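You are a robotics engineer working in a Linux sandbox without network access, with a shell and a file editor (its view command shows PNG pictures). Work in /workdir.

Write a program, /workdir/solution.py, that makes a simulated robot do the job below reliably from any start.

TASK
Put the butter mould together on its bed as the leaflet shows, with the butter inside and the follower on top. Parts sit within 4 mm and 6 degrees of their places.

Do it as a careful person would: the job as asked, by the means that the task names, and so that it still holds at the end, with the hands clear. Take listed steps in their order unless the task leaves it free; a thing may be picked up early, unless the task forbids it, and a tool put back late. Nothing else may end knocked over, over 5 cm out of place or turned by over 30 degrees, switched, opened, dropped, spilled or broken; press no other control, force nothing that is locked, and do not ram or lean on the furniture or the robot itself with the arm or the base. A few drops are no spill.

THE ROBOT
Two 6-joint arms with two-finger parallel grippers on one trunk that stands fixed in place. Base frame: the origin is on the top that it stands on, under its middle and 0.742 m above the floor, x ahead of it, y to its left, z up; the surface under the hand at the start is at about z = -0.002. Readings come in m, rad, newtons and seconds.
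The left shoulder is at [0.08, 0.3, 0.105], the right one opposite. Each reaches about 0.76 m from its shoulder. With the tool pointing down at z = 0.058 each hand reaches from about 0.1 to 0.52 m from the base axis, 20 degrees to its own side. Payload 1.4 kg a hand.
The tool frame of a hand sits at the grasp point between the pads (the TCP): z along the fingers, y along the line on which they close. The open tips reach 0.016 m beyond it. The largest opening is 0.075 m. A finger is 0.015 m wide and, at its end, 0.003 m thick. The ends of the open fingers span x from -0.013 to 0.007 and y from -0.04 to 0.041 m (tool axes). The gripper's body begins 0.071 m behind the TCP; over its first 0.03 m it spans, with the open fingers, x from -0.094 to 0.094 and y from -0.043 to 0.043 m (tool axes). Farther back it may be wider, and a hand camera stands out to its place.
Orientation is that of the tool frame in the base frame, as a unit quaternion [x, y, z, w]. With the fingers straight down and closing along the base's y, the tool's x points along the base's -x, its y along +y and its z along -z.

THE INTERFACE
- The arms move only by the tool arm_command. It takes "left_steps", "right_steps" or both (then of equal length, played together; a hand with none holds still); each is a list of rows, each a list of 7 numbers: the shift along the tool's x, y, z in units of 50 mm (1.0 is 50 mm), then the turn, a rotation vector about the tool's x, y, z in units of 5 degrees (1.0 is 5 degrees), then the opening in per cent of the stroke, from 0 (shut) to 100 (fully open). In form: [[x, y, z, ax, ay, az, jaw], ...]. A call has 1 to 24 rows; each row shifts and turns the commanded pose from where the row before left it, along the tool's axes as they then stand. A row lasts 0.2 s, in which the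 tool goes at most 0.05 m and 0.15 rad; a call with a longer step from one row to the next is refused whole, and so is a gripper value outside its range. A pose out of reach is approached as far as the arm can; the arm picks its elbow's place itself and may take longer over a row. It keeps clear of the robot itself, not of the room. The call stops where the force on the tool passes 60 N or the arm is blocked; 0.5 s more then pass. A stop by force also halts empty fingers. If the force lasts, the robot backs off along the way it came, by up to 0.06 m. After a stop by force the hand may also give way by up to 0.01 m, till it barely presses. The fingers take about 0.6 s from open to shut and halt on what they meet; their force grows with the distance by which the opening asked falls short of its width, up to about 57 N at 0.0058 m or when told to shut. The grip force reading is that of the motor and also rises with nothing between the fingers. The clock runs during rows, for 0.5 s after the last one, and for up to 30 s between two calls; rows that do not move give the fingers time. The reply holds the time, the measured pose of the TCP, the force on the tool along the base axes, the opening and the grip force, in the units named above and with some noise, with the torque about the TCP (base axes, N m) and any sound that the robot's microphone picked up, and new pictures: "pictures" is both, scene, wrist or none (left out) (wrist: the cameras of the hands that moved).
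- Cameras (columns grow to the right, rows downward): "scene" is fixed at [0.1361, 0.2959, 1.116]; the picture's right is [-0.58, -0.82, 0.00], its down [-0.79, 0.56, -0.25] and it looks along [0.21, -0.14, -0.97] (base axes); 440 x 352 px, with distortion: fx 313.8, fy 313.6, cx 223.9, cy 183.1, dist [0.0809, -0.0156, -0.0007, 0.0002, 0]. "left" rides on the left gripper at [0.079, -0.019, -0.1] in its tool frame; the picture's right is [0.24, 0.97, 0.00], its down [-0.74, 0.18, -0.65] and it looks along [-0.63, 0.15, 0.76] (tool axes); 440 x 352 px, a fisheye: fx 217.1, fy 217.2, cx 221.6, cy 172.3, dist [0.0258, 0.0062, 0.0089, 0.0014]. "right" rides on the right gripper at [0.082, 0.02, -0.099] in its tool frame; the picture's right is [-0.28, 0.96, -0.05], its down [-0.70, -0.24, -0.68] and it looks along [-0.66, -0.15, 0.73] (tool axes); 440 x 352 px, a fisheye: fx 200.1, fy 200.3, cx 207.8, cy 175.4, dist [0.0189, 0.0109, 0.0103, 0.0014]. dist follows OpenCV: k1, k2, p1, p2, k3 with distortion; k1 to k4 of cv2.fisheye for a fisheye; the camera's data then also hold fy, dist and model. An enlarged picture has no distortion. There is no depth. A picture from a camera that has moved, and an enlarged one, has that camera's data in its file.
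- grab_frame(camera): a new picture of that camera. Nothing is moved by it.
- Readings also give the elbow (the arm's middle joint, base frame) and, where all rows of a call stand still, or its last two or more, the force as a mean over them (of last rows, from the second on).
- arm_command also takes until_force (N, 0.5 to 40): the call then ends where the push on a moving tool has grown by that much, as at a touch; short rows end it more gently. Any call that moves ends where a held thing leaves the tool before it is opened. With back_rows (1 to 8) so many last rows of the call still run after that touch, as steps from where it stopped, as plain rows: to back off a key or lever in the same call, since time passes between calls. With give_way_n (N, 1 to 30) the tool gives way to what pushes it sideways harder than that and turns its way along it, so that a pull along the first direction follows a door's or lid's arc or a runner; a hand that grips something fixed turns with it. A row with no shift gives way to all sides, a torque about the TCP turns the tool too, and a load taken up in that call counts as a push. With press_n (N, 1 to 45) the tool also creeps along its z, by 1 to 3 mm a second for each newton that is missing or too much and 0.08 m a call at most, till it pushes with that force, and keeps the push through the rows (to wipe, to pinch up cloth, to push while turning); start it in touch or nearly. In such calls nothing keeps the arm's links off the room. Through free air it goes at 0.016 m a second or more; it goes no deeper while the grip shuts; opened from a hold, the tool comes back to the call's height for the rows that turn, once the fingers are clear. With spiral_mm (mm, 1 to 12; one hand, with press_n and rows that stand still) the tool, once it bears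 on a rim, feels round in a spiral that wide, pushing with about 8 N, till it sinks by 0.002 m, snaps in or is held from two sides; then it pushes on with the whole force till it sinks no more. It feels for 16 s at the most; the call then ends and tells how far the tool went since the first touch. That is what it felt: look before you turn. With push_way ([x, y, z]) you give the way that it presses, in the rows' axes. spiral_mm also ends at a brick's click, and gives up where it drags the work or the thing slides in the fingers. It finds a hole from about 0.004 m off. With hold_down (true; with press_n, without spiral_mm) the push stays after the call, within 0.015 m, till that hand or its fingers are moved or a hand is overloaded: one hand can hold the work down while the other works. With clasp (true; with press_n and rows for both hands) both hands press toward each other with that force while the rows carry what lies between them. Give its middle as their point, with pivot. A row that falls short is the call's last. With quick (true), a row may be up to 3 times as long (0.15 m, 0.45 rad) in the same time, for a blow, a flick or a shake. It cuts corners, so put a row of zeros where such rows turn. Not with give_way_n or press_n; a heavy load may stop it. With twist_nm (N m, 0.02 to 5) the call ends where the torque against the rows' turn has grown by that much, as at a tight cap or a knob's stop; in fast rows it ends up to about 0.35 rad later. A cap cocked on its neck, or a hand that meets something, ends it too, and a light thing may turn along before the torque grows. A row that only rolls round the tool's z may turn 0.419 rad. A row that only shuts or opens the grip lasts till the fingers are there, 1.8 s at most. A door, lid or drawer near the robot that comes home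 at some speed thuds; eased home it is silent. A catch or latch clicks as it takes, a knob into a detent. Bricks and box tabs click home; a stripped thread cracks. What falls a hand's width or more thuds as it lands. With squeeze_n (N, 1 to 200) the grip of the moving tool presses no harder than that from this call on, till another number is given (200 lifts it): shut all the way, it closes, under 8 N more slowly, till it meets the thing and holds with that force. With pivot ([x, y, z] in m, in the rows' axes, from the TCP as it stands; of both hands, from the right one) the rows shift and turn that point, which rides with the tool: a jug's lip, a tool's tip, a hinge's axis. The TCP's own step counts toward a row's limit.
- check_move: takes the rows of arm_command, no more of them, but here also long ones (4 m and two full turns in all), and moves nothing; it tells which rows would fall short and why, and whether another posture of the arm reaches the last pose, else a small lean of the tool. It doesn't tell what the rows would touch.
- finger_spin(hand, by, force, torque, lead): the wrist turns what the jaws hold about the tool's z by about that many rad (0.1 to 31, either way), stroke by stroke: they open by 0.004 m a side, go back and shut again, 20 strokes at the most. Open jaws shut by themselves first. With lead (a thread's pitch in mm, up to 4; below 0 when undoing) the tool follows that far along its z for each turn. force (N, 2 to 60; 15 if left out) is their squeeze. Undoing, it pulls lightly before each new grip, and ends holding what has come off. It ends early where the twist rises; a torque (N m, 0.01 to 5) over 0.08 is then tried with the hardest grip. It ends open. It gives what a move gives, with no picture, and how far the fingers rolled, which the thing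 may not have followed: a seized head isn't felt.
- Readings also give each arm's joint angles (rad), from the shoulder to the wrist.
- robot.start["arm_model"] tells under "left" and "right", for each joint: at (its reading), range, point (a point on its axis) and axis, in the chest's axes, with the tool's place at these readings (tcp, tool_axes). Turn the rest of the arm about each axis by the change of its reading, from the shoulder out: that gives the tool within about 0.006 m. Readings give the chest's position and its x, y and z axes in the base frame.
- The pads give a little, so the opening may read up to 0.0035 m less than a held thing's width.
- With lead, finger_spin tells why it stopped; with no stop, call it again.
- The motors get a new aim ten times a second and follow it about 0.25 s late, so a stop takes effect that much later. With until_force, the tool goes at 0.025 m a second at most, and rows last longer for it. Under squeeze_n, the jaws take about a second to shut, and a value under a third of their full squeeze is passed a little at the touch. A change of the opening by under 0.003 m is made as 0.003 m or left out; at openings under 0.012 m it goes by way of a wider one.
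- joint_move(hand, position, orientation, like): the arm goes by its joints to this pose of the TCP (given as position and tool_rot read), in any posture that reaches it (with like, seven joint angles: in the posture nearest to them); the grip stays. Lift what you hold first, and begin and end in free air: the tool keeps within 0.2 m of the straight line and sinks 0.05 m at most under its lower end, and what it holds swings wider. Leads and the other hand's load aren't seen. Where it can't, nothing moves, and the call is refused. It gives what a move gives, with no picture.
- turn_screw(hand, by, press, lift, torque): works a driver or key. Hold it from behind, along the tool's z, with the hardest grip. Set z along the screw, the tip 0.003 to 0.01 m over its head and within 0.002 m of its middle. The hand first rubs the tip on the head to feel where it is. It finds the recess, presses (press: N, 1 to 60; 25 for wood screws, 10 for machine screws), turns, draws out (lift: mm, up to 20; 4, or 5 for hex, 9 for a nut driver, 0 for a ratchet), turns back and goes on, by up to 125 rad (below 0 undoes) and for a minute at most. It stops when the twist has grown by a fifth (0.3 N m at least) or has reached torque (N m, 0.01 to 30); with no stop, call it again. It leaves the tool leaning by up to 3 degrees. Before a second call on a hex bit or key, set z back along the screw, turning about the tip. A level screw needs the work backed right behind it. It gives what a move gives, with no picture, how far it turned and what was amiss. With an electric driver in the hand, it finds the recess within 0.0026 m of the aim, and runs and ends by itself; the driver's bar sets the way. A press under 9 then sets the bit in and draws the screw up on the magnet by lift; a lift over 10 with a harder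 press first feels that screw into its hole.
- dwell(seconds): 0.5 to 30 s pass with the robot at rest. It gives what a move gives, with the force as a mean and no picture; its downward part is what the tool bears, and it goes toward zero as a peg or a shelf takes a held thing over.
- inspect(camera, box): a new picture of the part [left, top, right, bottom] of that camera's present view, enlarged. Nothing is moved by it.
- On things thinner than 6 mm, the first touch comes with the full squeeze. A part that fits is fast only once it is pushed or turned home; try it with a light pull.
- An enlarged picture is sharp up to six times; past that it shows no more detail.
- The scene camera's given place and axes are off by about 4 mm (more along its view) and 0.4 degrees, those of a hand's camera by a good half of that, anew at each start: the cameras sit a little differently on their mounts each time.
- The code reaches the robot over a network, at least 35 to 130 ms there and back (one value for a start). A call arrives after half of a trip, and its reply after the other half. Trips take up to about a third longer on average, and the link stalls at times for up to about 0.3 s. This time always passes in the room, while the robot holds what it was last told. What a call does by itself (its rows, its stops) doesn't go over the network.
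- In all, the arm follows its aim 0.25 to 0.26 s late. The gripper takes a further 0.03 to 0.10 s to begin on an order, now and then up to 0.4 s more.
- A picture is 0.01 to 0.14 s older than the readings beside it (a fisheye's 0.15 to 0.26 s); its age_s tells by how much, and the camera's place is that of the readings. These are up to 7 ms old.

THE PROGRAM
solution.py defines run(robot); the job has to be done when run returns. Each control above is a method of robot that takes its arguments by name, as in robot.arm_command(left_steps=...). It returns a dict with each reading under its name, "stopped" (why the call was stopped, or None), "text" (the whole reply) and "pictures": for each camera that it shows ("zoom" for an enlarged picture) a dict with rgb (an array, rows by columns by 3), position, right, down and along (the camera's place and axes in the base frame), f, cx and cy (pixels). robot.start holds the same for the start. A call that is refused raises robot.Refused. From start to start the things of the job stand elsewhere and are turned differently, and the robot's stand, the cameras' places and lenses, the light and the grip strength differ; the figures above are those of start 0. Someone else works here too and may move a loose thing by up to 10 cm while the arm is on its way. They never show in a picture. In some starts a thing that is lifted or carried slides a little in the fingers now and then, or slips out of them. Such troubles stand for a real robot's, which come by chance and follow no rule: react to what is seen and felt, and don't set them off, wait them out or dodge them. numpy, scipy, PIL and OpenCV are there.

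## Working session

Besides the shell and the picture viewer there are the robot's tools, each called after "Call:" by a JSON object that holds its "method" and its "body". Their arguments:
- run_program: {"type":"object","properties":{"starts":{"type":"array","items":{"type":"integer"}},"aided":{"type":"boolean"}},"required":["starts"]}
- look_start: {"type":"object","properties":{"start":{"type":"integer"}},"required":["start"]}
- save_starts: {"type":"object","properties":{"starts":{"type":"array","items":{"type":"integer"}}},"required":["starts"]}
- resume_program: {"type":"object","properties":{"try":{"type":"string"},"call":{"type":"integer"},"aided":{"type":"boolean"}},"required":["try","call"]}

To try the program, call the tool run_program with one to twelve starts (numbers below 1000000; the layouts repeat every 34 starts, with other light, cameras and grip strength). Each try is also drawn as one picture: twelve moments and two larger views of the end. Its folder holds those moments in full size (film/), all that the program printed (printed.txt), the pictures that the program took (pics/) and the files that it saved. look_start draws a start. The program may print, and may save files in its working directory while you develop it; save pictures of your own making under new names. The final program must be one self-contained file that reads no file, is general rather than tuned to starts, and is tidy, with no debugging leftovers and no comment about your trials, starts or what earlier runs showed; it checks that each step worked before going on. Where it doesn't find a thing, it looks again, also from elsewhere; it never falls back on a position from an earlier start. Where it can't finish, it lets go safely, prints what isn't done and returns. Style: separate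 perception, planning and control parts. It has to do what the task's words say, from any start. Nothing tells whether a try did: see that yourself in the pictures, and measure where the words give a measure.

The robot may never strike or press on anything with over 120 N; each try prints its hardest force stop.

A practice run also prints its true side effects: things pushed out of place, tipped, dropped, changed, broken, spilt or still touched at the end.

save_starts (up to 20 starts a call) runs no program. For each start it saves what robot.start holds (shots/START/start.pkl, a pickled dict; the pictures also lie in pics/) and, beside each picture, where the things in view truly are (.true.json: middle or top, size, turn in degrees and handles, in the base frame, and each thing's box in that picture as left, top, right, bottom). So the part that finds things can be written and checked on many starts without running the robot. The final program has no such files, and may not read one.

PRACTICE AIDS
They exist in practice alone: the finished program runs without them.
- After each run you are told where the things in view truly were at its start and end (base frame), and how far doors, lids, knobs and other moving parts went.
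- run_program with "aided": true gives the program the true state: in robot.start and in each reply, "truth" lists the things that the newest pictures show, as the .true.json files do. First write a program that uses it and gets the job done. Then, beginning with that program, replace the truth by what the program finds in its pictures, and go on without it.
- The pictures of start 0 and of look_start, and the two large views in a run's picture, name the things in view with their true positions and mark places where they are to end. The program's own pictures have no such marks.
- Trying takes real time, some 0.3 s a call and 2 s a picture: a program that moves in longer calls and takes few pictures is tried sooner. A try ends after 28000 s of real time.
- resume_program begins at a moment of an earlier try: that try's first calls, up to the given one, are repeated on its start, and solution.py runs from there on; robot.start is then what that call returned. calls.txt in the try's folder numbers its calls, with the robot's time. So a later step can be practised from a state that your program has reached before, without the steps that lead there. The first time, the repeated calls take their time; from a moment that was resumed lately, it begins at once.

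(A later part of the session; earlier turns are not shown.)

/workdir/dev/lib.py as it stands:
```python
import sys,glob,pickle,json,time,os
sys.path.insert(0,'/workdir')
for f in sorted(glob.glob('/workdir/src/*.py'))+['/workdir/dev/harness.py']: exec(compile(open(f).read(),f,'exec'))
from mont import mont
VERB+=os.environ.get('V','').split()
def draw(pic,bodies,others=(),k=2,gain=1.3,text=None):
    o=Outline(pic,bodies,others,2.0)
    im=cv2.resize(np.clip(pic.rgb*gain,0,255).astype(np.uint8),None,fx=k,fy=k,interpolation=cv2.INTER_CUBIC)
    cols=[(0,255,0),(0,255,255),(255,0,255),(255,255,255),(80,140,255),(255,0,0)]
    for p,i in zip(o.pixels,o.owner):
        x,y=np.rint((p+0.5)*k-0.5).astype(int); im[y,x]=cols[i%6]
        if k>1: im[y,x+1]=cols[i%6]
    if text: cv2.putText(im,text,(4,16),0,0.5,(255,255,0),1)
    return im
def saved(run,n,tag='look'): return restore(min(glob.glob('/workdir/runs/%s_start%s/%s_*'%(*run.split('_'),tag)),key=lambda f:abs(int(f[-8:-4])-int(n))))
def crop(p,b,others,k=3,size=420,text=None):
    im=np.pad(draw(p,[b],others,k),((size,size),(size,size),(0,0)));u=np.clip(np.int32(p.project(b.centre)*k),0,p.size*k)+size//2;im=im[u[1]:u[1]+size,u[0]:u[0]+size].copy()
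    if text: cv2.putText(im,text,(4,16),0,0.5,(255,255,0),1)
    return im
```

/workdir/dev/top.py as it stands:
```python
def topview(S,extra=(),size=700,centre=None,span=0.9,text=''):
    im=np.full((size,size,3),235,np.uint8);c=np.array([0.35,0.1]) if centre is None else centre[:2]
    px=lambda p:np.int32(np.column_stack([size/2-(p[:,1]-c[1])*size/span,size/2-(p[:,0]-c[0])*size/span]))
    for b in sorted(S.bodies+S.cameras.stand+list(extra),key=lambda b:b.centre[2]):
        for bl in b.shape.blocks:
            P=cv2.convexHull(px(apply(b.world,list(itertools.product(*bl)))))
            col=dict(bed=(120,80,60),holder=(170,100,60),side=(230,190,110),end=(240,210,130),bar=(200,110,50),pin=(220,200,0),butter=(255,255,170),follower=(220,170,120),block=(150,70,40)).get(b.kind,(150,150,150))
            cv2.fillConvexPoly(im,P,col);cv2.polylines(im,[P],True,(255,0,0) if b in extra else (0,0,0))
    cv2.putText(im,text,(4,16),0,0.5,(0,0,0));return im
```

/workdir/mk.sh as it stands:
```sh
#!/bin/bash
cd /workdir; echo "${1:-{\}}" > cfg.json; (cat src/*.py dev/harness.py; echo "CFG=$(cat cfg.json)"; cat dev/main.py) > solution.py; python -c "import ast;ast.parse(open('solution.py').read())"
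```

```bash
cd /workdir && cat dev/harness.py dev/main.py; cat dev/stuck.py
```

```text
# ---------------- dev harness ----------------
import glob, pickle, time, os, json, io, traceback, zlib
np.set_printoptions(precision=2,suppress=True,linewidth=200)
_KITS={}
class _P(pickle.Pickler):
    def persistent_id(s,o):
        if isinstance(o,type) and globals().get(o.__name__) is o and o.__name__ not in('Rotation','ConvexHull'): return ('cls',o.__name__)
        if isinstance(o,Rec): return ('robot',)
        if s.kit is not None:
            if o is s.kit: return ('kit',float(o.scale))
            if isinstance(o,Shape):
                for k,v in s.kit.shapes.items():
                    if v is o: return ('shape',float(s.kit.scale),k)
    def reducer_override(s,o):
        if isinstance(o,Picture):
            d={k:v for k,v in o.__dict__.items() if k not in('smooth','ground')}
            return (_PicMaker,(),d)
        return NotImplemented
class _PicMaker:
    def __setstate__(s,d):
        s.__dict__.update(d);s.smooth=cv2.GaussianBlur(s.rgb.astype(np.uint16)<<8,(0,0),0.7);s.__class__=Picture
class _U(pickle.Unpickler):
    def persistent_load(s,p):
        if p[0]=='cls': return globals()[p[1]]
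        if p[0]=='robot': return REC
        if p[1] not in _KITS: _KITS[p[1]]=Kit(p[1])
        return _KITS[p[1]] if p[0]=='kit' else _KITS[p[1]].shapes[p[2]]
def save(path,o,kit=None):
    b=io.BytesIO();p=_P(b);p.kit=kit;p.dump(o);open(path,'wb').write(zlib.compress(b.getvalue(),1))
Job.stage=None;Hands.butter_slips=0;Hands.butter_lack=0.0;Limb.setbacks=[];Scene.facings={};Kinematics.offsets=np.zeros(6);Shape.hue=Hue(WHITE)
def restore(path):
    o=_U(io.BytesIO(zlib.decompress(open(path,'rb').read()))).load();S=o[0] if isinstance(o,tuple) else getattr(o,'scene',None)
    if isinstance(S,Scene):
        for a,b in zip(S.cameras.stand,robot_stand()): a.shape=b.shape
    return o
class Rec:
    def __init__(s,robot,n=0):
        s.r=robot;s.start=robot.start;s.Refused=robot.Refused;s.n=n;s.t=robot.start.get('time',0);s.t0=time.time();s.log=open('log.txt','w',buffering=1);s.truths=[(0,robot.start.get('truth'))];s.k=0;s.wait=0
    def __getattr__(s,name):
        f=getattr(s.r,name)
        def call(**k):
            t=time.time();r=f(**k);s.n+=1;s.wait+=time.time()-t;s.t=r.get('time',s.t);s.last=r
            if r.get('truth'): s.truths.append((s.n,r['truth']))
            if r.get('stopped'): debug('STOPPED',r['stopped'])
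            if name=='arm_command' and any(w in r['text'] for w in ('short','reach','clear')): debug('TEXT',*[l for l in r['text'].split('\n') if any(w in l for w in ('short','reach','clear'))])
            for key in r:
                if 'sound' in key and r[key]: debug('SOUND',r[key])
            return r
        return call
REC=None;VERB=[];QUIET={'ev','seek','leaf','top'}
def fmt(x):
    if isinstance(x,(float,np.floating)): return '%.2f'%x
    if isinstance(x,np.ndarray) and x.shape==(4,4): return '<%s>'%' '.join('%.1f'%v for v in [*x[:3,3]/MM,*rotvec(x)/DEG])
    if isinstance(x,(np.ndarray,tuple,list)): return '['+' '.join(fmt(v) for v in x)+']'
    return str(x)
def md(t): return np.asarray(t)/np.array([MM]*3+[DEG]*3)
def debug(tag,*a):
    if REC is None:
        if tag in VERB or 'all' in VERB: print(tag,*map(fmt,a))
    elif tag not in QUIET: print(REC.n,'%.0f'%(time.time()-REC.t0),tag,*map(fmt,a),file=REC.log)
def debug_save(tag,o,kit):
    if REC is not None: save('%s_%04d.pkl'%(tag,REC.n),o,kit)
def _cal_state(s,d):
    s.__dict__.update(d)
    if 'lessons' in d: return
    s.lessons={};k=0
    for i,((q,lin,*_),rows) in enumerate(zip(d['seen'],d['rows'])):
        v=d['values'][k:k+len(rows)];k+=len(rows);read=s.kin.forward(q);J=s.kin.jacobian(q)
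        unitp=J*np.array([0,1,1.5,4,4,4])*2*DEG*(read[2,:3]@J[:3]);load=(lin[:,12:18]*unitp).sum()/(unitp**2).sum()
        u,R=s.features(read,load)
        if len(rows): s.lessons[i]=np.column_stack([R[:len(rows),:6],rows@R[:,6:],v-rows@u])
    s.digest()
Calibration.__setstate__=_cal_state
def report(job):
    S=job.scene;o=[]
    for p in S.bodies:
        seat,out=job.mould.entered(p)
        if seat is not None: a,g=job.mould.offset(p,seat);o.append('%s %.1f/%.1f'%(p.kind[:3],norm(a)/MM,g/DEG))
    debug('END',S.bed.local,S.kit.scale,*o)
def run(robot):
    global REC
    cfg=CFG
    REC=robot=Rec(robot)
    try:
        if cfg.get('resume'):
            job=restore(glob.glob('/workdir/'+cfg['resume'])[0]);REC.n=int(cfg['resume'][-8:-4])
        else:
            job=Job(robot)
            if not cfg.get("nosurvey"): job.hands.survey()
        if cfg.get('hook'): exec(open('/workdir/dev/'+cfg['hook']).read(),dict(globals(),job=job,cfg=cfg))
        for _ in range(cfg.get('steps',job.MOST_STEPS)):
            debug_save('ck',job,job.scene.kit)
            if cfg.get('until')=='survey' and not (job.scene.missing() and job.looks>0): break
            if cfg.get('until','survey')!='survey' and cfg['until'] not in job.mould.undone(): break
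            if REC.n>cfg.get('cap',2200): debug('FAIL','cap');break
            if not job.attempt(): break
    except Exception as e:
        debug('FAIL',traceback.format_exc());print(REC.n,repr(e))
    json.dump(REC.truths,open('truth.json','w'))
    job.finish()
    if job.scene.bed: report(job)
    debug('TIME','real %.0f wait %.0f sim %.0f'%(time.time()-REC.t0,REC.wait,REC.t))
# stuck.py RUN n kind : why no route from a checkpoint
exec(open('/workdir/dev/lib.py').read());exec(open('/workdir/dev/top.py').read())
job=saved(sys.argv[1],sys.argv[2],'ck');S=job.scene;k=sys.argv[3]
for p in job.waiting(k):
    src=job.mould.way_out(p);goals=job.mould.ways_in(p);print(fmt(p.world),len(goals),job.mould.entered(p)[1],'over',job.planner.overturned(p))
    for need in (0,1):
        R=Router(S,p,grips(S.kit,k,S.cameras.limbs['left'].figure,need));f=lambda c:'%d/%s'%(np.isfinite(c).sum(),fmt(c.min((1,2))))
        G=np.array([R.costs(g.track,True).min((1,2))+R.obstruction(g)+g.cost for g in goals]);G0=np.array([R.costs(g.track,False).min((1,2))+g.cost for g in goals])
        print(need,'src',f(R.costs(src,False)),f(R.costs(src,True)),'goals',fmt(G0),fmt(G))
    rs=rest_spots(S,p,S.kit.rests(k)[0],np.random.default_rng(0));print('rests',len(rs))
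im=topview(S);px=lambda p:(int(350-(p[1]-0.1)*700/.9),int(350-(p[0]-.35)*700/.9))
for c in S.cells[S.bare>.6]: cv2.circle(im,px(c),1,(0,200,0),-1)
for r in rs: cv2.circle(im,px(r.track[-1,:3,3]),2,(0,0,255),-1)
cv2.imwrite('/tmp/a.png',im[...,::-1])
```

```bash
cd /workdir && cat src/h_route.py
```

```text
APPROACH = 0.05         # from how far back along the fingers a hand comes in
FINGER_GAP = 0.004      # the least room between an open finger and the part
PAD = shift(0.001, 0, -0.008)


def grips(kit, kind, figure, need=0):
    """Ways to hold a part: tool poses in its frame, the widths between the pads, and costs.

    Each fan of grips is given by the middle of the pads, the closing axis, the width along that, the usual
    direction of the fingers, the degrees that they may swing either way about the axis, and a cost.
    A need of 1 adds awkward grips for parts that lie far off or hemmed in, and 2 those for overturned parts.
    """
    x, y, z = np.eye(3)
    knob = [np.array([np.sin(a), np.cos(a), 0]) for a in np.arange(6) * np.pi / 6]
    fans = {
        "side": [((along, 0, 44), y, 16, -z, 70, abs(along) / 80) for along in (0, -25, 25)],
        "end": [((along, 0, 41), y, 12, -z, 60, abs(along) / 60) for along in (0, -8, 8)],
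        "bar": [((-1, 0, 12), y, 26, -z, 60, 0), ((-5, 0, 14), y, 26, -z, 60, 0.2), ((36, 0, 10), y, 18, -z, 50, 0.8),
                ((0, 0, 23), x, 24, -z, 70, 0.8), ((0, -8, 22), x, 24, -z, 45, 1.3), ((0, 8, 22), x, 24, -z, 45, 1.3)],
        "pin": [((0, 0, 0), y, 18, -z, 120, 0)],
        "butter": [((0, 0, height), y, 53, -z, 40, cost) for height, cost in ((36, 0), (40, 0.1), (43, 0.4))],
        "follower": [((0, 0, 45), axis, 30, -z, 60, 0) for axis in knob],
        "block": [((along, 0, 0), axis, width, -x, 130, along / 50)
                  for along in (0, 20) for axis, width in ((y, 44), (z, 32))],
    }[kind] + (need > 0) * {
        "side": [((along, 0, 48), y, 16, -z, 70, 1.5) for along in (-55, 55)],
        "end": [((along, 0, 43), y, 12, -z, 70, 1) for along in (-18, 18)],
        "bar": [((along, 0, 10), y, 18, -z, 60, 1.2) for along in (60, 85)],
        "pin": [((0, 0, -22), z, 60, x, 0, 2), ((0, 0, -24), y, 7, x, 40, 2), ((0, 0, -41), y, 7, x, 50, 2.5)],
        "butter": [((along, 0, 28), y, 53, -z, 70, 0.8 + along / 10) for along in (0, 10, 20)],
        "follower": [((0, 0, 45), axis, 30, -z, 120, 1) for axis in knob],
    }.get(kind, []) + (need > 1) * {
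        "side": [((along, 0, 33), z, 66, y, 170, (along / 45) ** 2) for along in (0, -30, 30, -72, 72)]
                + [((along, 0, 20), y, 16, z, 60, abs(along) / 40) for along in (0, -55, 55)]
                + [((sign * 85, 0, 33), y, 16, -sign * x, 80, 3) for sign in (-1, 1)],
        "end": [((along, 0, 29), z, 58, y, 170, 0) for along in (0, 12, 24)]
               + [((22, 0, 29), y, 12, -x, 60, 0), ((0, 0, 12), x, 68.4, y, 60, 1)],
        "bar": [((along, 0, 6), axis, width, usual, 170, 0) for along in (40, 70, 100)
                for axis, width, usual in ((y, 18, z), (z, 12, y))]
               + [((0, 0, 11), y, 26, z, 120, 0), ((0, 0, 12), z, 24, y, 170, 0)],
        "pin": [((0, 0, -38), y, 7, x + z, 50, 0)],
        "butter": [((along, 0, 23), axis, width, -x, 130, along / 10)
                   for along in (0, 20) for axis, width in ((y, 53), (z, 46))],
        "follower": [((along, 0, 7), y, 55.8, z, 170, along / 40) for along in (0, 30)]
                    + [((36, 0, 9), z, 18, -x, 120, 1)],
    }.get(kind, [])
    if need and kind in ("side", "end", "butter"):       # a shallow pinch, askew to the faces, reaches farthest
        width, top = np.ptp(kit.shapes[kind].blocks[0, 1:], axis=1) / kit.mm
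        for skew in np.array([-19, -10, 10, 19] + [-27, 27] * (kind == "side")) * DEG:
            depth, tilted = 12 if kind == "butter" else 9, turn(x=skew)[:3, :3]
            middle = (top - depth - width / 2 * np.tan(abs(skew))) * z + 8 * tilted[:, 2]
            cost = (1.5 + 18 * skew ** 2) * (3 if kind == "butter" else 1)
            fans.append((middle, tilted[:, 1], width / np.cos(skew) + depth * np.sin(abs(skew)),
                         -tilted[:, 2], 40, cost))
    if need and kind == "pin":      # fingers that shut askew on the shaft swing it round
        for skew in np.array([-45, -30, 30, 45]) * DEG:
            fans.append(((0, 0, -39), turn(x=skew)[:3, 1], 7 / np.cos(skew) + 8 * np.tan(abs(skew)), x, 40,
                         3.5 + 4 * skew ** 2))
    found = []
    for middle, axis, width, usual, swing, cost in fans:
        balls = figure.hand_balls(width * kit.mm + 0.014)
        for degrees, flip in itertools.product(range(-swing, swing + 1, 5 if kind == "pin" else 10), (1, -1)):
            along, closing = apply(turn(*axis * degrees * DEG), unit(usual)), flip * axis
            grip = pose(np.column_stack([np.cross(closing, along), closing, along]), np.multiply(middle, kit.mm)) @ PAD
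            grip = grip @ shift(z=-0.002 if kind == "pin" else -0.003 * (axis is z))
            gaps = gaps_to(kit.shapes[kind].blocks, apply(grip, balls[:, :3])) - balls[:, 3]
            twin = flip < 0 and kind == "pin" and not usual[0]
            if (not twin and width * kit.mm < WIDEST - 0.003
                    and (gaps > np.where(balls[:, 2] < -0.07, 0.004, -0.004)).all()):
                found.append((grip, width * kit.mm, cost))
    return found


def pokes(part, point, way, figure):
    """Ways to push a part with shut fingers near a point of it, in the form that grips() gives."""
    balls, found, level = figure.hand_balls(0.0), [], pose(part.local[:3, :3].T, point)
    for tilt, side, roll in itertools.product((0, 15, 30, 45, 58), range(0, 360, 30), range(0, 360, 45)):
        tool = (level @ turn(z=side * DEG) @ turn(y=np.pi - tilt * DEG)
                @ turn(z=(roll - side) * DEG) @ shift(-0.002, 0, -0.013))
        for back in np.arange(0, 0.012, 0.0005) if tilt or not side else ():
            poke = shift(*(-back * way)) @ tool
            gaps = gaps_to(part.shape.blocks, apply(poke, balls[:, :3])) - balls[:, 3]
            if gaps.min() > 0:
                found += [(poke, 0.0, 100 * back)] * bool(balls[gaps < 0.004, 2].min(initial=0) > -0.03)
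                break
    return found


class Spot:
    """A place for a part. The track leads from a pose in free air to the one at which it is let go."""

    def __init__(self, track, cost=0.0):
        self.track, self.cost = np.array(track), cost


def from_above(where, cost=0.0):
    return Spot([shift(z=0.04) @ where, shift(z=0.008) @ where, where], cost)


def corner_first(kit, half, depth, short, inset, dip, press, roll, pitch, sx, sy):
    """Into a tight recess: one corner dips in, finds the recess's corner, and the part is righted."""
    corner, dipped = kit.at(sx * half[0], sy * half[1]), depth - dip
    steps = [(-inset, -3.2, depth + 18, 1, 1), (-inset, -3.2, depth + 4, 1, 1),
             (-inset, -3.2, dipped, 1, 1), (2, -3.2, dipped, 1, 1),
             (2, -2, depth - 2.3, 1, 0), (0.5, press, depth - 2.6, 1, 0), (0, press, depth - 5.5, 0.8, 0),
             (0, press / 2, depth - 7, 0, 0), (0, 0.4, short, 0, 0)]
    return [corner @ kit.at(sx * x, sy * y, z) @ turn(-sy * roll * a * DEG, sx * pitch * b * DEG) @ inverse(corner)
            for x, y, z, a, b in steps]


def threading(kit, out, slope, swerve):
    """A bar so many mm out of its seat. To spare room behind, it comes in aslant, as far as the mortise lets it."""
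    share, play = (np.interp(out, (62, 92, 107, 120, 130), row)
                   for row in ((0, 0.4, 0.6, 1, 1.7), (0, 4.5, 13, 25, 34)))
    mouth, slant = kit.at(17, 0, 7), turn(y=min(slope, play) * DEG, z=np.clip(swerve * share, -play, play) * DEG)
    return mouth @ slant @ inverse(mouth) @ kit.at(-out, 0, 1.2)


def ways_in(kit, kind, seat, start=130):
    """The spots by which a part can go into its seat; a bar may start fewer mm out, if it is part way in."""
    if kind in ("side", "end", "follower"):
        sizes = dict(side=((105, 8), 8, 0, 4.5, 3.6, 3, 14, 2.2), end=((34.2, 6), 58, 1, 3, 2.3, 2, 14, 4),
                     follower=((50.4, 27.9), 12, 2, 3, 2.3, 1.5, 4, 2.5))[kind]
        ways = [(corner_first(kit, *sizes, sx, sy), 0.3 * (kind == "side" and sy > 0))
                for sx in (-1, 1) for sy in (-1, 1)]
    elif kind == "bar":
        angles = [(0, 0)] + [(5, 0), (3, -9), (3, 9), (2, -25), (2, 25), (5, -25), (5, 25)] * (start > 80)
        ways = [([threading(kit, min(out, start), slope, swerve) for out in (130, 120, 107, 92, max(short, 48), short)],
                 cost + slope / 8 + np.sqrt(abs(swerve)) / 2)
                for short, cost in ((0, 0), (16, 0.8), (30, 1.0), (62, 5)) if short < max(start - 23, 1)
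                for slope, swerve in angles]
    elif kind == "pin":
        mouth = kit.at(z=-14)
        ways = [([mouth @ turn(x=-1.5 * DEG * (out > 0)) @ inverse(mouth) @ kit.at(z=out)
                  for out in (64, 49, 34, short)], cost)
                for short, cost in ((0, 0), (10, 0.3), (20, 0.7), (28, 1.2))]
    else:
        ways = [([kit.at(z=out) for out in (76, 63, 50, short)], (short - 20) / 15) for short in (20, 24, 28, 32, 36)]
    return [Spot(seat @ np.array(track), cost) for track, cost in ways]


class Leg:
    """One carry or push: the arm, its grip in the part's frame, the width of that, and where the part goes.

    If the other hand is to take the part there, in the air, the relay is the leg of that hand.
    """

    def __init__(self, part, limb, grip, width, spot, cost, relay=None):
        self.part, self.limb, self.grip, self.width = part, limb, grip, width
        self.spot, self.cost, self.relay = spot, cost, relay

    def postures(self, track):
        tools = track[[0, -1, -1]] @ self.grip
        tools[-1] = tools[-1] @ shift(z=-APPROACH)
        return list(self.limb.kin.solve(tools))


class Router:
    """Finds the best way to bring a part to one of some spots, setting it down on the way if need be."""

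    LEG_COST, UNCHECKED = 2.5, 0.25

    def __init__(self, scene, part, ways, whim=0):
        """A whim above zero shuffles the costs, so that a route that has failed is not taken again."""
        self.scene, self.part, self.limbs = scene, part, list(scene.cameras.limbs.values())
        self.random, self.whim = np.random.default_rng(whim), min(whim, 3) / 2
        self.rooms = [Room(scene, limb, part) for limb in self.limbs]
        self.loose = [body for body in self.rooms[0].bodies
                      if body is not scene.bed and Mould(scene).entered(body)[0] is None]
        self.holder = next((limb for limb in self.limbs if limb.held is part), None)
        if self.holder:
            ways.append((inverse(part.local), self.holder.stance.opening, np.inf))
        self.grips, self.widths, self.grip_costs = (np.array(column) for column in zip(*ways))
        self.grip_costs = self.grip_costs + self.whim * self.random.random(len(ways))
        self.turns = scene.kit.symmetries(part.kind) if self.widths.any() else np.eye(4)[None]

    def costs(self, track, exact):
        """For each arm, like turn of the part and grip, the cost of leading the part along the track."""
        tools = track[:, None, None] @ self.turns[:, None] @ self.grips
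        out = np.full((2,) + tools.shape[1:3], np.inf)
        usable = np.nonzero(tools[-1, :, :, 2, 2] < -0.3)
        tools = np.concatenate([tools[:, usable[0], usable[1]], tools[-1:, usable[0], usable[1]] @ shift(z=-APPROACH)])
        for room, costs in zip(self.rooms, out):
            q = room.limb.kin.solve(tools)
            margin = room.margin(q).min(0)
            cost = 1.5 * shortfall(margin, 0.25) + 0.7 * np.arccos(np.minimum(-tools[-1, :, 2, 2], 1)) ** 2
            cost += sum(1.5 * np.exp(-(norm(q - posture).min(0) / 0.3) ** 2) for posture in room.limb.setbacks)
            cost[(margin < (0.0 if self.holder else 0.04)) | (np.ptp(q, axis=0).max(1, initial=0) > 1.3)] = np.inf
            for width in np.unique(self.widths) if exact else ():
                some = np.flatnonzero(np.isfinite(cost) & (self.widths[usable[1]] == width))
                if len(some):
                    cost[some] += self.crowding(room, q[:, some], width)
            costs[usable] = cost
        return out

    @staticmethod
    def crowding(room, q, width):
        shut = room.clearance(q[:-2:1 + (len(q) > 7)].reshape(-1, 6), width)[0].reshape(-1, q.shape[1])
        gap, out = (values.reshape(2, -1)
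                    for values in room.clearance(q[-2:].reshape(-1, 6), min(width + 2 * FINGER_GAP, WIDEST)))
        close, loose = np.minimum(shut.min(0), gap[0]), np.minimum(shut[0], gap[1])
        cost = 3 * shortfall(close, 0.007) + 1.5 * shortfall(loose, 0.016) + out.max(0)
        return np.where((close > -0.005) & (loose > 0), cost, np.inf)

    def pick_ups(self, source):
        """The costs of coming to hold the part; source is the track out of where it lies."""
        if not self.holder:
            return self.costs(source, True) + self.grip_costs + self.canting(source[-1])
        costs = np.full((2, len(self.turns), len(self.grips)), np.inf)
        costs[self.limbs.index(self.holder), 0, -1] = 0
        return costs

    def canting(self, where):
        """A cost for fingers so canted that the lower one meets the table before it is past a pin's middle."""
        if self.part.kind != "pin" or not self.widths.all():
            return 0
        return 0.5 * (where @ self.turns[:, None] @ self.grips)[..., 2, 1] ** 4 / self.widths

    def best(self, source, goals, direct=True):
        """The first leg of the cheapest route, or None."""
        first = self.pick_ups(source)
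        if not goals or np.isinf(first).all():
            return None
        leg = self.search(first, goals, [])
        if not direct and (not leg or leg.cost > first.min() + self.LEG_COST + 1):
            rest = self.scene.kit.rests(self.part.kind)[0]
            leg = self.search(first, goals, rest_spots(self.scene, self.part, rest, self.random)) or leg
        return leg

    def search(self, first, goals, rests):
        """Checks the spots of the cheapest route for room, again and again; unchecked spots grow dearer meanwhile."""
        spots = [Spot(spot.track, spot.cost + self.whim * self.random.random()) for spot in goals + rests]
        checked = {}
        table = np.array([self.costs(spot.track, False).min(1).ravel() + spot.cost for spot in spots])
        table[len(goals):] += self.UNCHECKED
        for count in range(150):
            table[[i not in checked for i in range(len(spots))]] += count / 700
            route, cost = self.cheapest(first.min(1).ravel(), table, len(goals))
            if not np.isfinite(cost):
                return None
            if all(i in checked for _, i in route):
                (arm, grip), i = divmod(route[0][0], len(self.grips)), route[0][1]
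                taken, put = (self.turns[costs[arm, :, grip].argmin()] for costs in (first, checked[i]))
                spot = Spot(spots[i].track @ put @ inverse(taken))
                debug("route", self.part.kind, cost, len(spots), len(checked), [(*divmod(g, len(self.grips)), i) for g, i in route])
                return Leg(self.part, self.limbs[arm], taken @ self.grips[grip], self.widths[grip], spot, cost)
< truncated lines 249-310 >
...ion in Rotation.random(500, random).as_matrix():
            middle = random.uniform((0.2, -0.14, 0.08), (0.46, 0.14, 0.2))
            where = pose(rotation, middle) @ shift(*-self.part.shape.centre)
            gap = min(gaps_between(bodies, apply(where, points)).min(), apply(where, points)[:, 2].min())
            if gap > 0.04:
                beside = gaps_between([self.scene.bed], middle[None] * (1, 1, 0))[0]
                yield where, 8 * middle[2] + 1.5 * shortfall(beside, 0.08)

    def best(self, source):
        first = self.giver.pick_ups(source)
        picks = first.min(1)
        some = np.argsort(picks.min(0))[:min(40, np.isfinite(picks.min(0)).sum())]
        pairs, options, legs = np.array([self.pair_costs(grip) for grip in some]), [], []
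        for where, cost in self.meeting_places() if len(some) else ():
            gives = (self.giver.costs(where[None], False)[:, 0] + picks)[:, some]
            takes = (self.taker.costs(where[None], False) + self.take_costs)[::-1].reshape(2, 1, -1)
            totals = gives[:, :, None] + pairs + takes + cost
            options.append((totals.min(), where, *np.unravel_index(totals.argmin(), totals.shape)))
        for cost, where, arm, grip, take in sorted(options, key=lambda option: option[0])[:30]:
            grip, rooms = some[grip], self.giver.rooms[::1 - 2 * arm]
            holds = (self.giver.grips[grip], self.giver.widths[grip]), (self.takes[take], self.widths[take])
            postures = [room.limb.kin.solve(where @ tool)[None] for room, (tool, _) in zip(rooms, holds)]
            (mine, radii), (theirs, others) = (room.balls(q, width)
                                               for room, q, (_, width) in zip(rooms, postures, holds))
            cost += self.crowding(cdist(mine[0], theirs[0]), radii, others) + self.COST
            cost += sum(10 * shortfall(gap[0], 0.03) + out[0]
                        for gap, out in (room.clearance(q, WIDEST) for room, q in zip(rooms, postures)))
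            taken = self.giver.turns[first[arm, :, grip].argmin()]
            spot, leg = Spot([where @ inverse(taken)] * 2), None
            for room, (tool, width) in zip(rooms[::-1], holds[::-1]):
                leg = Leg(self.part, room.limb, taken @ tool, width, spot, cost, leg)
            legs += [leg] * bool(np.isfinite(cost))
        return min(legs, key=lambda leg: leg.cost, default=None)


def slants(kit, kind, tools):
    """For tool poses in a part's frame, how far from straight down they point when the part rests as usual."""
    ups = (kit.rests(kind)[0] @ kit.symmetries(kind))[:, 2, :3]
    return np.arccos(np.clip(-tools[..., :3, 2] @ ups.T, -1, 1).max(-1))


def rest_spots(scene, part, rest, random):
    """Free places on the table, in many headings, for a part that rests in the given way."""
    room, spots = Room(scene, scene.cameras.limbs["left"], part), []
    cells = scene.cells[::3, ::3].reshape(-1, 2)
    cells = cells[(room.outside(cells) < -0.02) & (cells[:, 0] > 0.12)]
    cells = random.permutation(np.pad(cells, ((0, 0), (0, 1)), constant_values=scene.level))
    cells = cells[(gaps_between(room.bodies, cells) > 0.015) & scene.is_bare(cells)]
    for degrees in range(0, 360, 15) if len(cells) else ():
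        turned = turn(z=degrees * DEG) @ rest
        points = cells[:, None] + apply(turned, dots(part.shape))
        gap = gaps_between(room.bodies, points.reshape(-1, 3)).reshape(len(cells), -1).min(1)
        free = np.flatnonzero((gap > 0.012) & (scene.is_bare(points).mean(1) > 0.9)
                              & (room.outside(points).max(1) < 0.02))
        spots += [from_above(shift(*cells[i]) @ turned, shortfall(gap[i], 0.04)) for i in np.roll(free, degrees)[:24]]
    return spots


class Mould:
    """Tells how far the parts, as they were last seen, are in their seats."""

    def __init__(self, scene):
        self.scene = scene

    def seats(self, kind):
        return [self.scene.bed.local @ seat for seat in self.scene.kit.seats().get(kind, [])]

    def offset(self, part, seat):
        """The shift of a part's middle from its seat, in the seat's axes, and the angle between them."""
        turns = inverse(seat) @ part.world @ self.scene.kit.symmetries(part.kind)
        away = apply(inverse(seat), part.centre) - part.shape.centre
        away[2] = max(away[2], away[2] / 4)      # a part can only seem to lie below its seat
        return away, lean(turns[0]) if part.kind == "pin" else norm(rotvec(turns)).min()

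    def sits(self, part):
        play = (0.35, 0.35, 1) if part.kind == "butter" else 1
        askew = 1.4 * DEG if self.stands_free(part) else 5 * DEG
        offsets = (self.offset(part, seat) for seat in self.seats(part.kind))
        return part.parent is None and any(norm(away * play) < 3.2 * MM and angle < askew for away, angle in offsets)

    def stands_free(self, part):
        """Tells whether a part is a side that nothing has been built onto yet."""
        return part.kind == "side" and all(self.entered(end)[0] is None for end in self.scene.of_kind("end"))

    def tied_in(self, part):
        """Tells whether a part is a side on the bed through which a bar runs."""
        bars = (apply(bar.world, dots(bar.shape, 0.005)) for bar in self.scene.of_kind("bar"))
        return (part.kind == "side" and self.litters(part)
                and any(gaps_between([part], points).min() < -3 * MM for points in bars))

    def align(self, part, seat, out=0.0):
        """Takes a part to be straight in its seat, or straight above it."""
        options = shift(z=out) @ seat @ self.scene.kit.symmetries(part.kind)
        part.local = min(options, key=lambda where: norm(twist_between(where, part.local)))

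    def straighten(self):
        """Little shows of ends and pins that are deep in their seats, but these leave them no way to be askew."""
        for part in self.scene.of_kind("end") + self.scene.of_kind("pin"):
            seat, out = self.entered(part)
            if part.parent is None and seat is not None and out < 12 * MM:
                self.align(part, seat, out)

    def entered(self, part):
        """The seat that a part is some way into and how far it is still out, or None and None."""
        kit = self.scene.kit
        for seat in self.seats(part.kind):
            (*aside, out), angle = self.offset(part, seat)
            if part.kind == "bar":
                mouth = kit.at(17, 0, 6)
                (out, *aside), angle = (inverse(part.world @ mouth) @ seat @ mouth)[:3, 3], angle / 2.5
            depth = dict(side=8, bar=123, pin=42, follower=12).get(part.kind, 56) * kit.mm
            if angle < 16 * DEG and -5 * MM < out < depth and norm(np.array(aside)) < (12 if part.parent else 9) * MM:
                return seat, out
        return None, None

    def litters(self, part):
        """Tells whether a part lies loose on the bed."""
        shadow = apply(part.world, dots(part.shape)) * (1, 1, 0) + self.scene.bed.centre * UP
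        return self.entered(part)[0] is None and gaps_between([self.scene.bed], shadow).min() < -0.003

    def free_seats(self, part):
        """The seats for a part that no other has entered."""
        taken = [self.entered(other)[0] for other in self.scene.of_kind(part.kind) if other is not part]
        return [seat for seat in self.seats(part.kind) if not any(np.array_equal(seat, other) for other in taken)]

    def ways_in(self, part):
        kit, (seat, out) = self.scene.kit, self.entered(part)
        if part.kind == "bar" and seat is not None:
            return ways_in(kit, "bar", seat, float(out / kit.mm) + 8)
        return [spot for seat in self.free_seats(part) for spot in ways_in(kit, part.kind, seat)]

    def way_out(self, part):
        """The track by which a part comes free of where it is; a bar that is part way in stays there."""
        if part.kind == "pin" and abs(part.world[2, 2]) < 0.95:
            part.local = part.local @ turn(z=wrap(24 * np.arctan2(part.world[2, 1], part.world[2, 0])) / 24)
        seat, out = self.entered(part)
        if seat is None:
            return np.array([shift(z=0.035) @ part.world, part.world])
        rise = 0 if part.kind == "bar" else self.ways_in(part)[0].track[0, 2, 3] - seat[2, 3] - out
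        return np.array([shift(z=rise) @ part.world, part.world])

    def undone(self):
        return [kind for kind in self.scene.kit.seats()
                if sum(map(self.sits, self.scene.of_kind(kind))) < len(self.seats(kind))]


class Planner:
    """Chooses the next carry or push."""

    DEAR = 8.0      # a route that costs more is worth improving by other means

    def __init__(self, scene):
        self.scene, self.mould, self.whim = scene, Mould(scene), 0
        self.figure = scene.cameras.limbs["left"].figure

    def carry(self, part, goals, direct=False):
        """The first leg toward one of the goals; awkward means are weighed only where the plain ones do badly."""
        source, leg = self.mould.way_out(part), None
        for need in (0, 1):
            if not leg or leg.cost > self.DEAR - 1:
                router = Router(self.scene, part, grips(self.scene.kit, part.kind, self.figure, need), self.whim)
                leg = self.cheapest([leg, router.best(source, goals, direct)])
        if not direct and (not leg or leg.cost > self.DEAR + 3) and self.overturned(part):
            leg = self.cheapest([leg, Relay(self.scene, part, self.figure, self.whim).best(source)])
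        return leg

    def overturned(self, part):
        """Tells whether a part lies, or is held, so that it cannot well be set down in the usual way."""
        down, limit = (np.eye(4), 60 * DEG) if part.parent else (turn(x=np.pi), 35 * DEG)
        return bool(slants(self.scene.kit, part.kind, inverse(part.local) @ down) > limit)

    @staticmethod
    def cheapest(legs):
        return min(filter(None, legs), key=lambda leg: leg.cost, default=None)

    def push(self, part, point, way, track):
        """A leg that pushes a part, at one of its points and along one of its axes, through the poses of a track."""
        track = np.array([part.local @ shift(*(-0.008 * way))] * 2 + list(track))
        ways = pokes(part, point, way, self.figure)
        return Router(self.scene, part, ways, self.whim).best(track[:2], [Spot(track)]) if ways else None

    def push_home(self, part):
        seat, out = self.mould.entered(part)
        way = np.array([1.0, 0, 0]) if part.kind == "bar" else -UP * np.sign(part.local[2, 2])
        block = min(part.shape.blocks, key=lambda block: (way @ block).min())
        reach = out + (0 if part.kind in ("butter", "follower") else 2.5 * MM)
        track = [shift(*(seat[:3, 0] if part.kind == "bar" else -UP) * reach * share) @ part.local
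                 for share in (0.5, 1)]
        return self.push(part, block.mean(1) - way * np.ptp(block, axis=1) / 2, way, track)

    def free_spots(self, part, away_from=(), rest=None):
        """Places on the table for a thing, by default the same way up as it is now."""
        if rest is None:
            rest = pose(part.world[:3, :3])
            rest = shift(*-apply(rest, part.shape.centre)[:2], -apply(rest, part.shape.corners)[:, 2].min()) @ rest
        spots = rest_spots(self.scene, part, rest, np.random.default_rng(self.whim))
        for spot, place in itertools.product(spots, away_from):
            spot.cost += 40 * shortfall(norm(spot.track[-1, :2, 3] - place[:2]), 0.2)
        return spots

    def clearing(self, part, goals, cost):
        """A loose thing that is much in the way of a part's route, and spots for it; or None."""
        scene, mould = self.scene, self.mould
        places = [part.centre] + [apply(seat, (-0.09, 0, 0)) for seat in mould.seats("bar") if "bar" in mould.undone()]
        loose = [body for body in scene.bodies
                 if body.kind in scene.LOOSE and body is not part and mould.entered(body)[0] is None]
        near = np.array([part.centre] + [goal.track[0, :3, 3] for goal in goals])
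        for other in sorted(loose, key=lambda body: gaps_between([body], near).min())[:3]:
            scene.bodies.remove(other)
            leg = self.carry(part, goals) if gaps_between([other], near).min() < 0.13 else None
            scene.bodies.append(other)
            if leg and leg.cost + 4 < cost:
                spots = self.free_spots(other, places)
                first = self.carry(other, spots, True)
                if first and first.cost + leg.cost + 4 * (1 + (other.kind == "block")) < cost:
                    return first, spots
        return None

    def shove(self, part, cost):
        """A push along the table after which, or after one more like it, a part is much easier to pick up; or None."""
        holds = grips(self.scene.kit, part.kind, self.figure, 1 + self.overturned(part))
        router, found = Router(self.scene, part, holds), []
        room, points = router.rooms[0], dots(part.shape, 0.012)

        def pick_up(where):
            return router.pick_ups(np.array([shift(z=0.035) @ where, where])).min()

        def crowded(track):
            swept = np.concatenate([apply(where, points) for where in track])
            return np.sum(np.maximum(0.002 - gaps_between(room.bodies, swept), 0))

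        worst = min(pick_up(part.local), cost) - 3
        radii = norm((apply(part.local, points) - part.centre)[:, :2])
        inertia = (1.5 if part.kind == "butter" else 0.7) * (radii ** 2).mean()
        ways = [way for way in np.vstack([np.eye(3), -np.eye(3)]) if abs(part.local[2, :3] @ way) < 0.5 and worst > 0]
        for block, way, aside, length in itertools.product(part.shape.blocks, ways, (0, -0.38, 0.38), (0.02, 0.045)):
            point = block.mean(1) + (aside * np.cross(part.local[2, :3], way) - way / 2) * np.ptp(block, axis=1)
            lever, force = apply(part.local, point) - part.centre, unit(part.local[:3, :3] @ way * (1, 1, 0))
            spin = np.cross(lever, force)[2] / inertia + 1e-3
            hub = shift(*(part.centre + np.cross(UP, force) / spin))
            angle = length * spin / (1 + inertia * spin ** 2)
            track = [hub @ turn(z=angle * share) @ inverse(hub) @ part.local for share in (0.25, 0.5, 0.75, 1)]
            if abs(angle) < 0.8 and crowded(track) < 2 * crowded([part.local]) + 0.002:
                after = pick_up(track[-1])
                if min(after, worst) > 2 * self.DEAR:
                    after = min(after, pick_up(track[-1] @ inverse(part.local) @ track[-1]) + self.DEAR)
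                found += [(after + abs(angle), point, way, track)] * bool(after < worst)
        best = None
        for after, point, way, track in sorted(found, key=lambda option: option[0]):
            bound = best.cost if best else worst + 2
            leg = after < bound and self.push(part, point, way, track)
            if leg and leg.cost + after < bound:
                best, leg.cost = leg, leg.cost + after
        return best
```

```bash
cd /workdir && df -h . | tail -1; ./mk.sh '{"cap":1300}' && echo built; awk '{print $4}' runs/091_start713/calls.txt | sort | uniq -c; wc -l runs/091_start715/calls.txt; ls runs/091_start713/pics | wc -l
```

```text
/dev/vda        252G   32G   50G  39% /
built
    508 arm_command
     20 dwell
    148 grab_frame
    391 inspect
268 runs/091_start715/calls.txt
1084
```

Call:
{"method": "run_program", "body": {"starts": [715,713]}}

```text
start 715: the program ran to its end; ended at 1128 s after 1076 calls; force stops 0; side effects: none; picture: runs/092_start715/film.png
truly, at the start (base frame, m): long mould side middle [0.572, 0.14, 0.036], turned -109.0 degrees; short mould end middle [0.529, 0.216, 0.032], turned 71.0 degrees; tie bar middle [0.146, 0.189, 0.009], turned 151.0 degrees; brass pin middle [0.429, 0.287, 0.018], turned -179.0 degrees; long mould side middle [0.622, 0.122, 0.036], turned -109.0 degrees; short mould end middle [0.491, 0.106, 0.032], turned 71.0 degrees; tie bar middle [0.396, -0.023, 0.009], turned 98.0 degrees; brass pin middle [0.278, -0.141, 0.004], turned 3.0 degrees; butter pat middle [0.481, 0.501, 0.029], turned -140.0 degrees; knobbed follower middle [0.294, 0.483, 0.024], turned 180.0 degrees; buttermilk jug middle [0.593, -0.369, 0.101], turned 83.0 degrees; marble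 slab middle [0.443, 0.465, 0.001], turned -118.0 degrees; board holder middle [0.566, 0.142, 0.006], turned -109.0 degrees; pin holder middle [0.216, 0.037, 0.013], turned -49.0 degrees; butter mould leaflet middle [0.709, 0.499, 0.127], turned -108.0 degrees
truly, at the end (base frame, m): long mould side middle [0.285, 0.216, 0.046], turned -99.0 degrees; short mould end middle [0.333, 0.27, 0.05], turned -9.0 degrees; tie bar middle [0.309, 0.125, 0.055], turned -100.0 degrees; brass pin middle [0.367, 0.114, 0.041], turned 21.0 degrees; long mould side middle [0.362, 0.203, 0.046], turned 81.0 degrees; short mould end middle [0.313, 0.149, 0.05], turned 171.0 degrees; tie bar middle [0.337, 0.296, 0.055], turned -100.0 degrees; brass pin middle [0.395, 0.286, 0.041], turned 101.0 degrees; knobbed follower middle [0.323, 0.21, 0.096], turned 81.0 degrees; marble slab middle [0.444, 0.465, 0.001], turned -118.0 degrees; buttermilk jug middle [0.593, -0.369, 0.101], turned 83.0 degrees; pin holder middle [0.216, 0.037, 0.013], turned -49.0 degrees; butter mould leaflet middle [0.709, 0.499, 0.127], turned -108.0 degrees
The mould is put together.

start 713: the program ran to its end; ended at 1224 s after 1133 calls; force stops 0; side effects: none; picture: runs/092_start713/film.png
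truly, at the start (base frame, m): 
truly, at the end (base frame, m): 
The mould is put together.
```

```bash
cd /workdir && cp final_091.py.txt solution.py; for s in 715 713; do echo == $s; grep -E "LEG|TROUBLE|STOPPED|SHOVE|CLEAR|PUSH|FAIL|END|SOUND|TEXT|TIME" runs/092_start$s/log.txt | cut -c1-250; done
```

```text
== 715
43 87 LEG side right 3.31 <65.1 0.0 55.3 163.1 0.0 -76.1> <571.9 136.9 -0.2 0.1 -0.4 -109.2> <282.4 214.2 9.7 -0.0 -0.0 -99.2>
114 268 LEG side left 9.26 <-2.4 -7.3 70.6 3.5 165.5 39.7> <621.9 119.3 0.7 -0.0 -0.1 -109.1> <290.0 410.0 -5.1 0.0 0.0 0.0>
141 317 TROUBLE the left hand is held up
158 350 LEG side left 6.06 <2.4 -2.8 74.9 -169.4 -1.3 14.8> <623.1 119.0 2.9 10.4 -14.6 -108.4> <170.0 -40.0 -5.1 0.0 0.0 120.0>
228 507 LEG end right 3.74 <15.3 -0.0 47.9 -163.1 0.0 76.1> <490.9 103.4 -0.5 0.3 -0.6 -109.1> <170.0 -100.0 -5.1 0.0 0.0 -75.0>
277 606 LEG end left 0.04 <-2.4 0.0 51.2 0.0 170.0 0.0> <171.0 -67.9 -5.5 0.2 0.2 -60.0> <311.7 147.5 19.2 0.0 0.0 -9.2>
339 741 LEG end left 2.16 <2.4 -2.8 66.8 -169.4 -1.3 14.8> <528.9 213.9 -0.3 0.1 -0.3 -109.3> <331.3 268.1 19.2 0.0 0.0 170.8>
418 912 LEG bar left 1.45 <-3.4 0.0 20.4 0.0 170.0 0.0> <172.3 240.4 -5.2 -0.1 -0.1 -118.9> <230.6 134.5 42.4 0.0 0.0 -9.2>
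482 1049 PUSH bar 17.02 left 0.50
507 1112 LEG bar right 6.77 <2.6 0.0 19.9 177.3 0.0 -31.3> <455.0 -18.5 -5.7 -0.3 -0.5 -172.2> <140.0 -9.0 -5.1 -0.0 -0.0 -90.0>
560 1243 LEG bar left 4.05 <0.0 0.4 32.4 122.0 -122.0 10.7> <140.6 -8.6 -5.6 0.7 -1.0 -90.4> <258.5 306.2 42.4 0.0 0.0 -9.2>
626 1400 PUSH bar 17.54 left 0.60
650 1454 LEG pin left 5.02 <5.1 2.9 8.2 161.1 43.2 -43.2> <420.6 302.4 30.4 -29.8 -45.2 -62.1> <394.5 284.1 92.0 1.9 0.4 140.8>
702 1563 LEG pin left 2.70 <7.6 0.0 6.6 -0.0 -125.0 -0.0> <277.9 -122.3 4.9 -65.4 -62.6 -74.6> <394.5 284.1 92.0 1.8 0.6 125.8>
725 1613 STOPPED stopped in row 18 (left hand): the held thing left the tool; the commanded pose is now the measured one
725 1613 TROUBLE stopped in row 18 (left hand): the held thing left the tool; the commanded pose is now the measured one
761 1657 LEG pin left 3.92 <8.8 2.4 4.1 148.4 19.5 -85.7> <432.5 -97.1 5.1 26.3 -75.6 32.1> <394.5 284.1 92.0 1.8 0.6 125.8>
825 1802 LEG butter left 1.78 <-2.4 0.0 50.1 0.0 170.0 0.0> <479.7 500.6 2.6 0.0 -1.2 39.8> <321.5 207.8 52.1 -0.0 -0.0 -99.2>
911 1954 LEG follower left 0.17 <-0.0 -2.4 55.4 -122.0 122.0 10.7> <292.2 483.6 -5.1 0.4 0.1 -0.2> <321.1 207.9 69.1 -0.0 -0.0 -99.2>
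932 2001 STOPPED stopped in row 8 (left hand): the held thing left the tool; the commanded pose is now the measured one
932 2001 TROUBLE stopped in row 8 (left hand): the held thing left the tool; the commanded pose is now the measured one
969 2047 LEG follower left 0.28 <0.0 2.4 55.4 122.0 122.0 -10.7> <367.7 433.7 1.9 -10.5 2.8 152.2> <321.1 207.9 69.1 0.0 0.0 80.8>
1076 2237 END <321.5 207.8 18.2 -0.0 -0.0 -99.2> 1.06 sid 0.7/0.4 sid 0.8/0.3 end 0.0/0.0 end 0.0/0.0 but 0.9/1.3 bar 1.5/0.2 pin 0.6/0.0 bar 0.7/0.6 pin 1.0/0.0 fol 0.2/0.6
1076 2237 TIME real 2237 wait 1948 sim 1128
== 713
72 136 LEG side right 1.15 <6.8 0.0 47.3 163.1 0.0 -76.1> <523.5 -13.2 -0.8 0.2 -0.3 -90.9> <275.0 12.5 8.0 0.0 0.0 -78.0>
132 265 LEG side right 8.30 <5.9 -4.3 65.5 -152.1 -9.3 55.4> <572.2 -13.8 0.1 0.1 -0.1 -91.5> <140.0 170.0 -5.7 -0.0 -0.0 -135.0>
140 286 LEG side right 4.36 <-5.9 4.3 65.5 -8.4 138.4 -23.2> <572.2 -14.0 -0.5 -0.0 -0.1 88.4> <346.3 27.6 8.0 0.0 0.0 102.0>
205 423 LEG end right 0.17 <3.7 -0.0 47.2 -177.3 0.0 31.3> <455.7 -66.4 -0.9 0.9 -0.6 -91.3> <322.5 -35.6 16.7 -0.0 -0.0 -168.0>
276 569 LEG end left 0.23 <-3.7 0.0 47.2 0.0 160.0 0.0> <456.6 41.2 -0.7 0.1 -0.1 -91.4> <298.8 75.8 16.7 0.0 0.0 12.0>
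347 723 LEG bar right 1.01 <-9.7 0.0 20.1 0.0 150.0 0.0> <344.6 -321.2 -6.1 -0.5 0.0 29.6> <272.4 -69.8 38.0 0.0 0.0 12.0>
397 833 TROUBLE the bar does not go in
435 920 LEG bar right 1.38 <-2.0 0.0 19.7 0.0 180.0 0.0> <385.8 -215.7 -6.3 -0.4 -0.5 26.7> <243.8 -75.9 38.0 0.0 0.0 12.0>
443 935 TROUBLE the bar is not where it was
488 988 LEG bar right 1.81 <-7.3 0.0 21.4 0.0 170.0 0.0> <200.1 -186.7 -6.6 0.0 -0.3 89.9> <257.1 -73.0 38.0 0.0 0.0 12.0>
551 1137 PUSH bar 17.25 right 0.50
576 1205 LEG bar right 5.24 <-7.3 0.0 21.4 0.0 170.0 0.0> <422.3 -308.7 -6.3 -0.3 -0.4 40.9> <223.9 83.4 38.0 0.0 0.0 12.0>
637 1365 PUSH bar 15.76 right 0.50
659 1430 LEG pin right 1.94 <8.3 -0.0 5.7 -163.1 0.0 76.1> <141.1 -140.3 3.1 101.3 -27.9 116.5> <347.9 109.7 83.6 -2.2 -0.2 -168.0>
681 1495 STOPPED stopped in row 16 (right hand): the held thing left the tool; the commanded pose is now the measured one
681 1495 TROUBLE stopped in row 16 (right hand): the held thing left the tool; the commanded pose is now the measured one
715 1550 LEG pin right 4.45 <7.0 0.0 7.2 -0.0 -130.0 -0.0> <187.6 -36.8 3.1 100.0 -25.3 120.0> <381.0 -46.7 83.6 -1.3 1.0 -78.0>
771 1733 LEG pin right 10.05 <9.5 -2.6 -21.5 -12.4 -94.4 -11.4> <321.7 -125.6 3.8 11.0 -81.9 12.6> <175.5 -150.5 4.0 68.3 -68.3 95.4>
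821 1858 LEG pin left 2.56 <6.1 -1.6 7.8 -17.6 -134.1 -7.3> <231.2 -198.1 3.7 -69.8 -52.9 -61.5> <347.9 109.7 83.6 1.1 1.3 102.0>
876 1982 LEG butter left 1.32 <2.4 -0.0 46.7 -179.3 0.0 15.7> <254.3 366.1 -3.1 -1.9 -6.0 156.7> <310.6 20.1 50.9 0.0 0.0 102.0>
977 2147 LEG follower left 0.17 <3.2 1.8 51.1 166.5 44.6 -29.4> <155.7 62.2 -6.3 -0.1 -0.3 12.1> <310.3 20.0 62.6 0.0 0.0 102.0>
1064 2307 PUSH bar -0.49 right 0.50
1133 2453 END <310.6 20.1 15.8 0.0 0.0 -78.0> 0.98 sid 0.5/0.3 sid 0.5/0.5 end 0.1/0.0 end 0.6/0.0 bar 1.0/0.5 pin 0.4/0.0 bar 0.8/0.9 pin 0.5/0.0 fol 0.5/1.4 but 1.1/1.3
1133 2453 TIME real 2453 wait 2053 sim 1224
```

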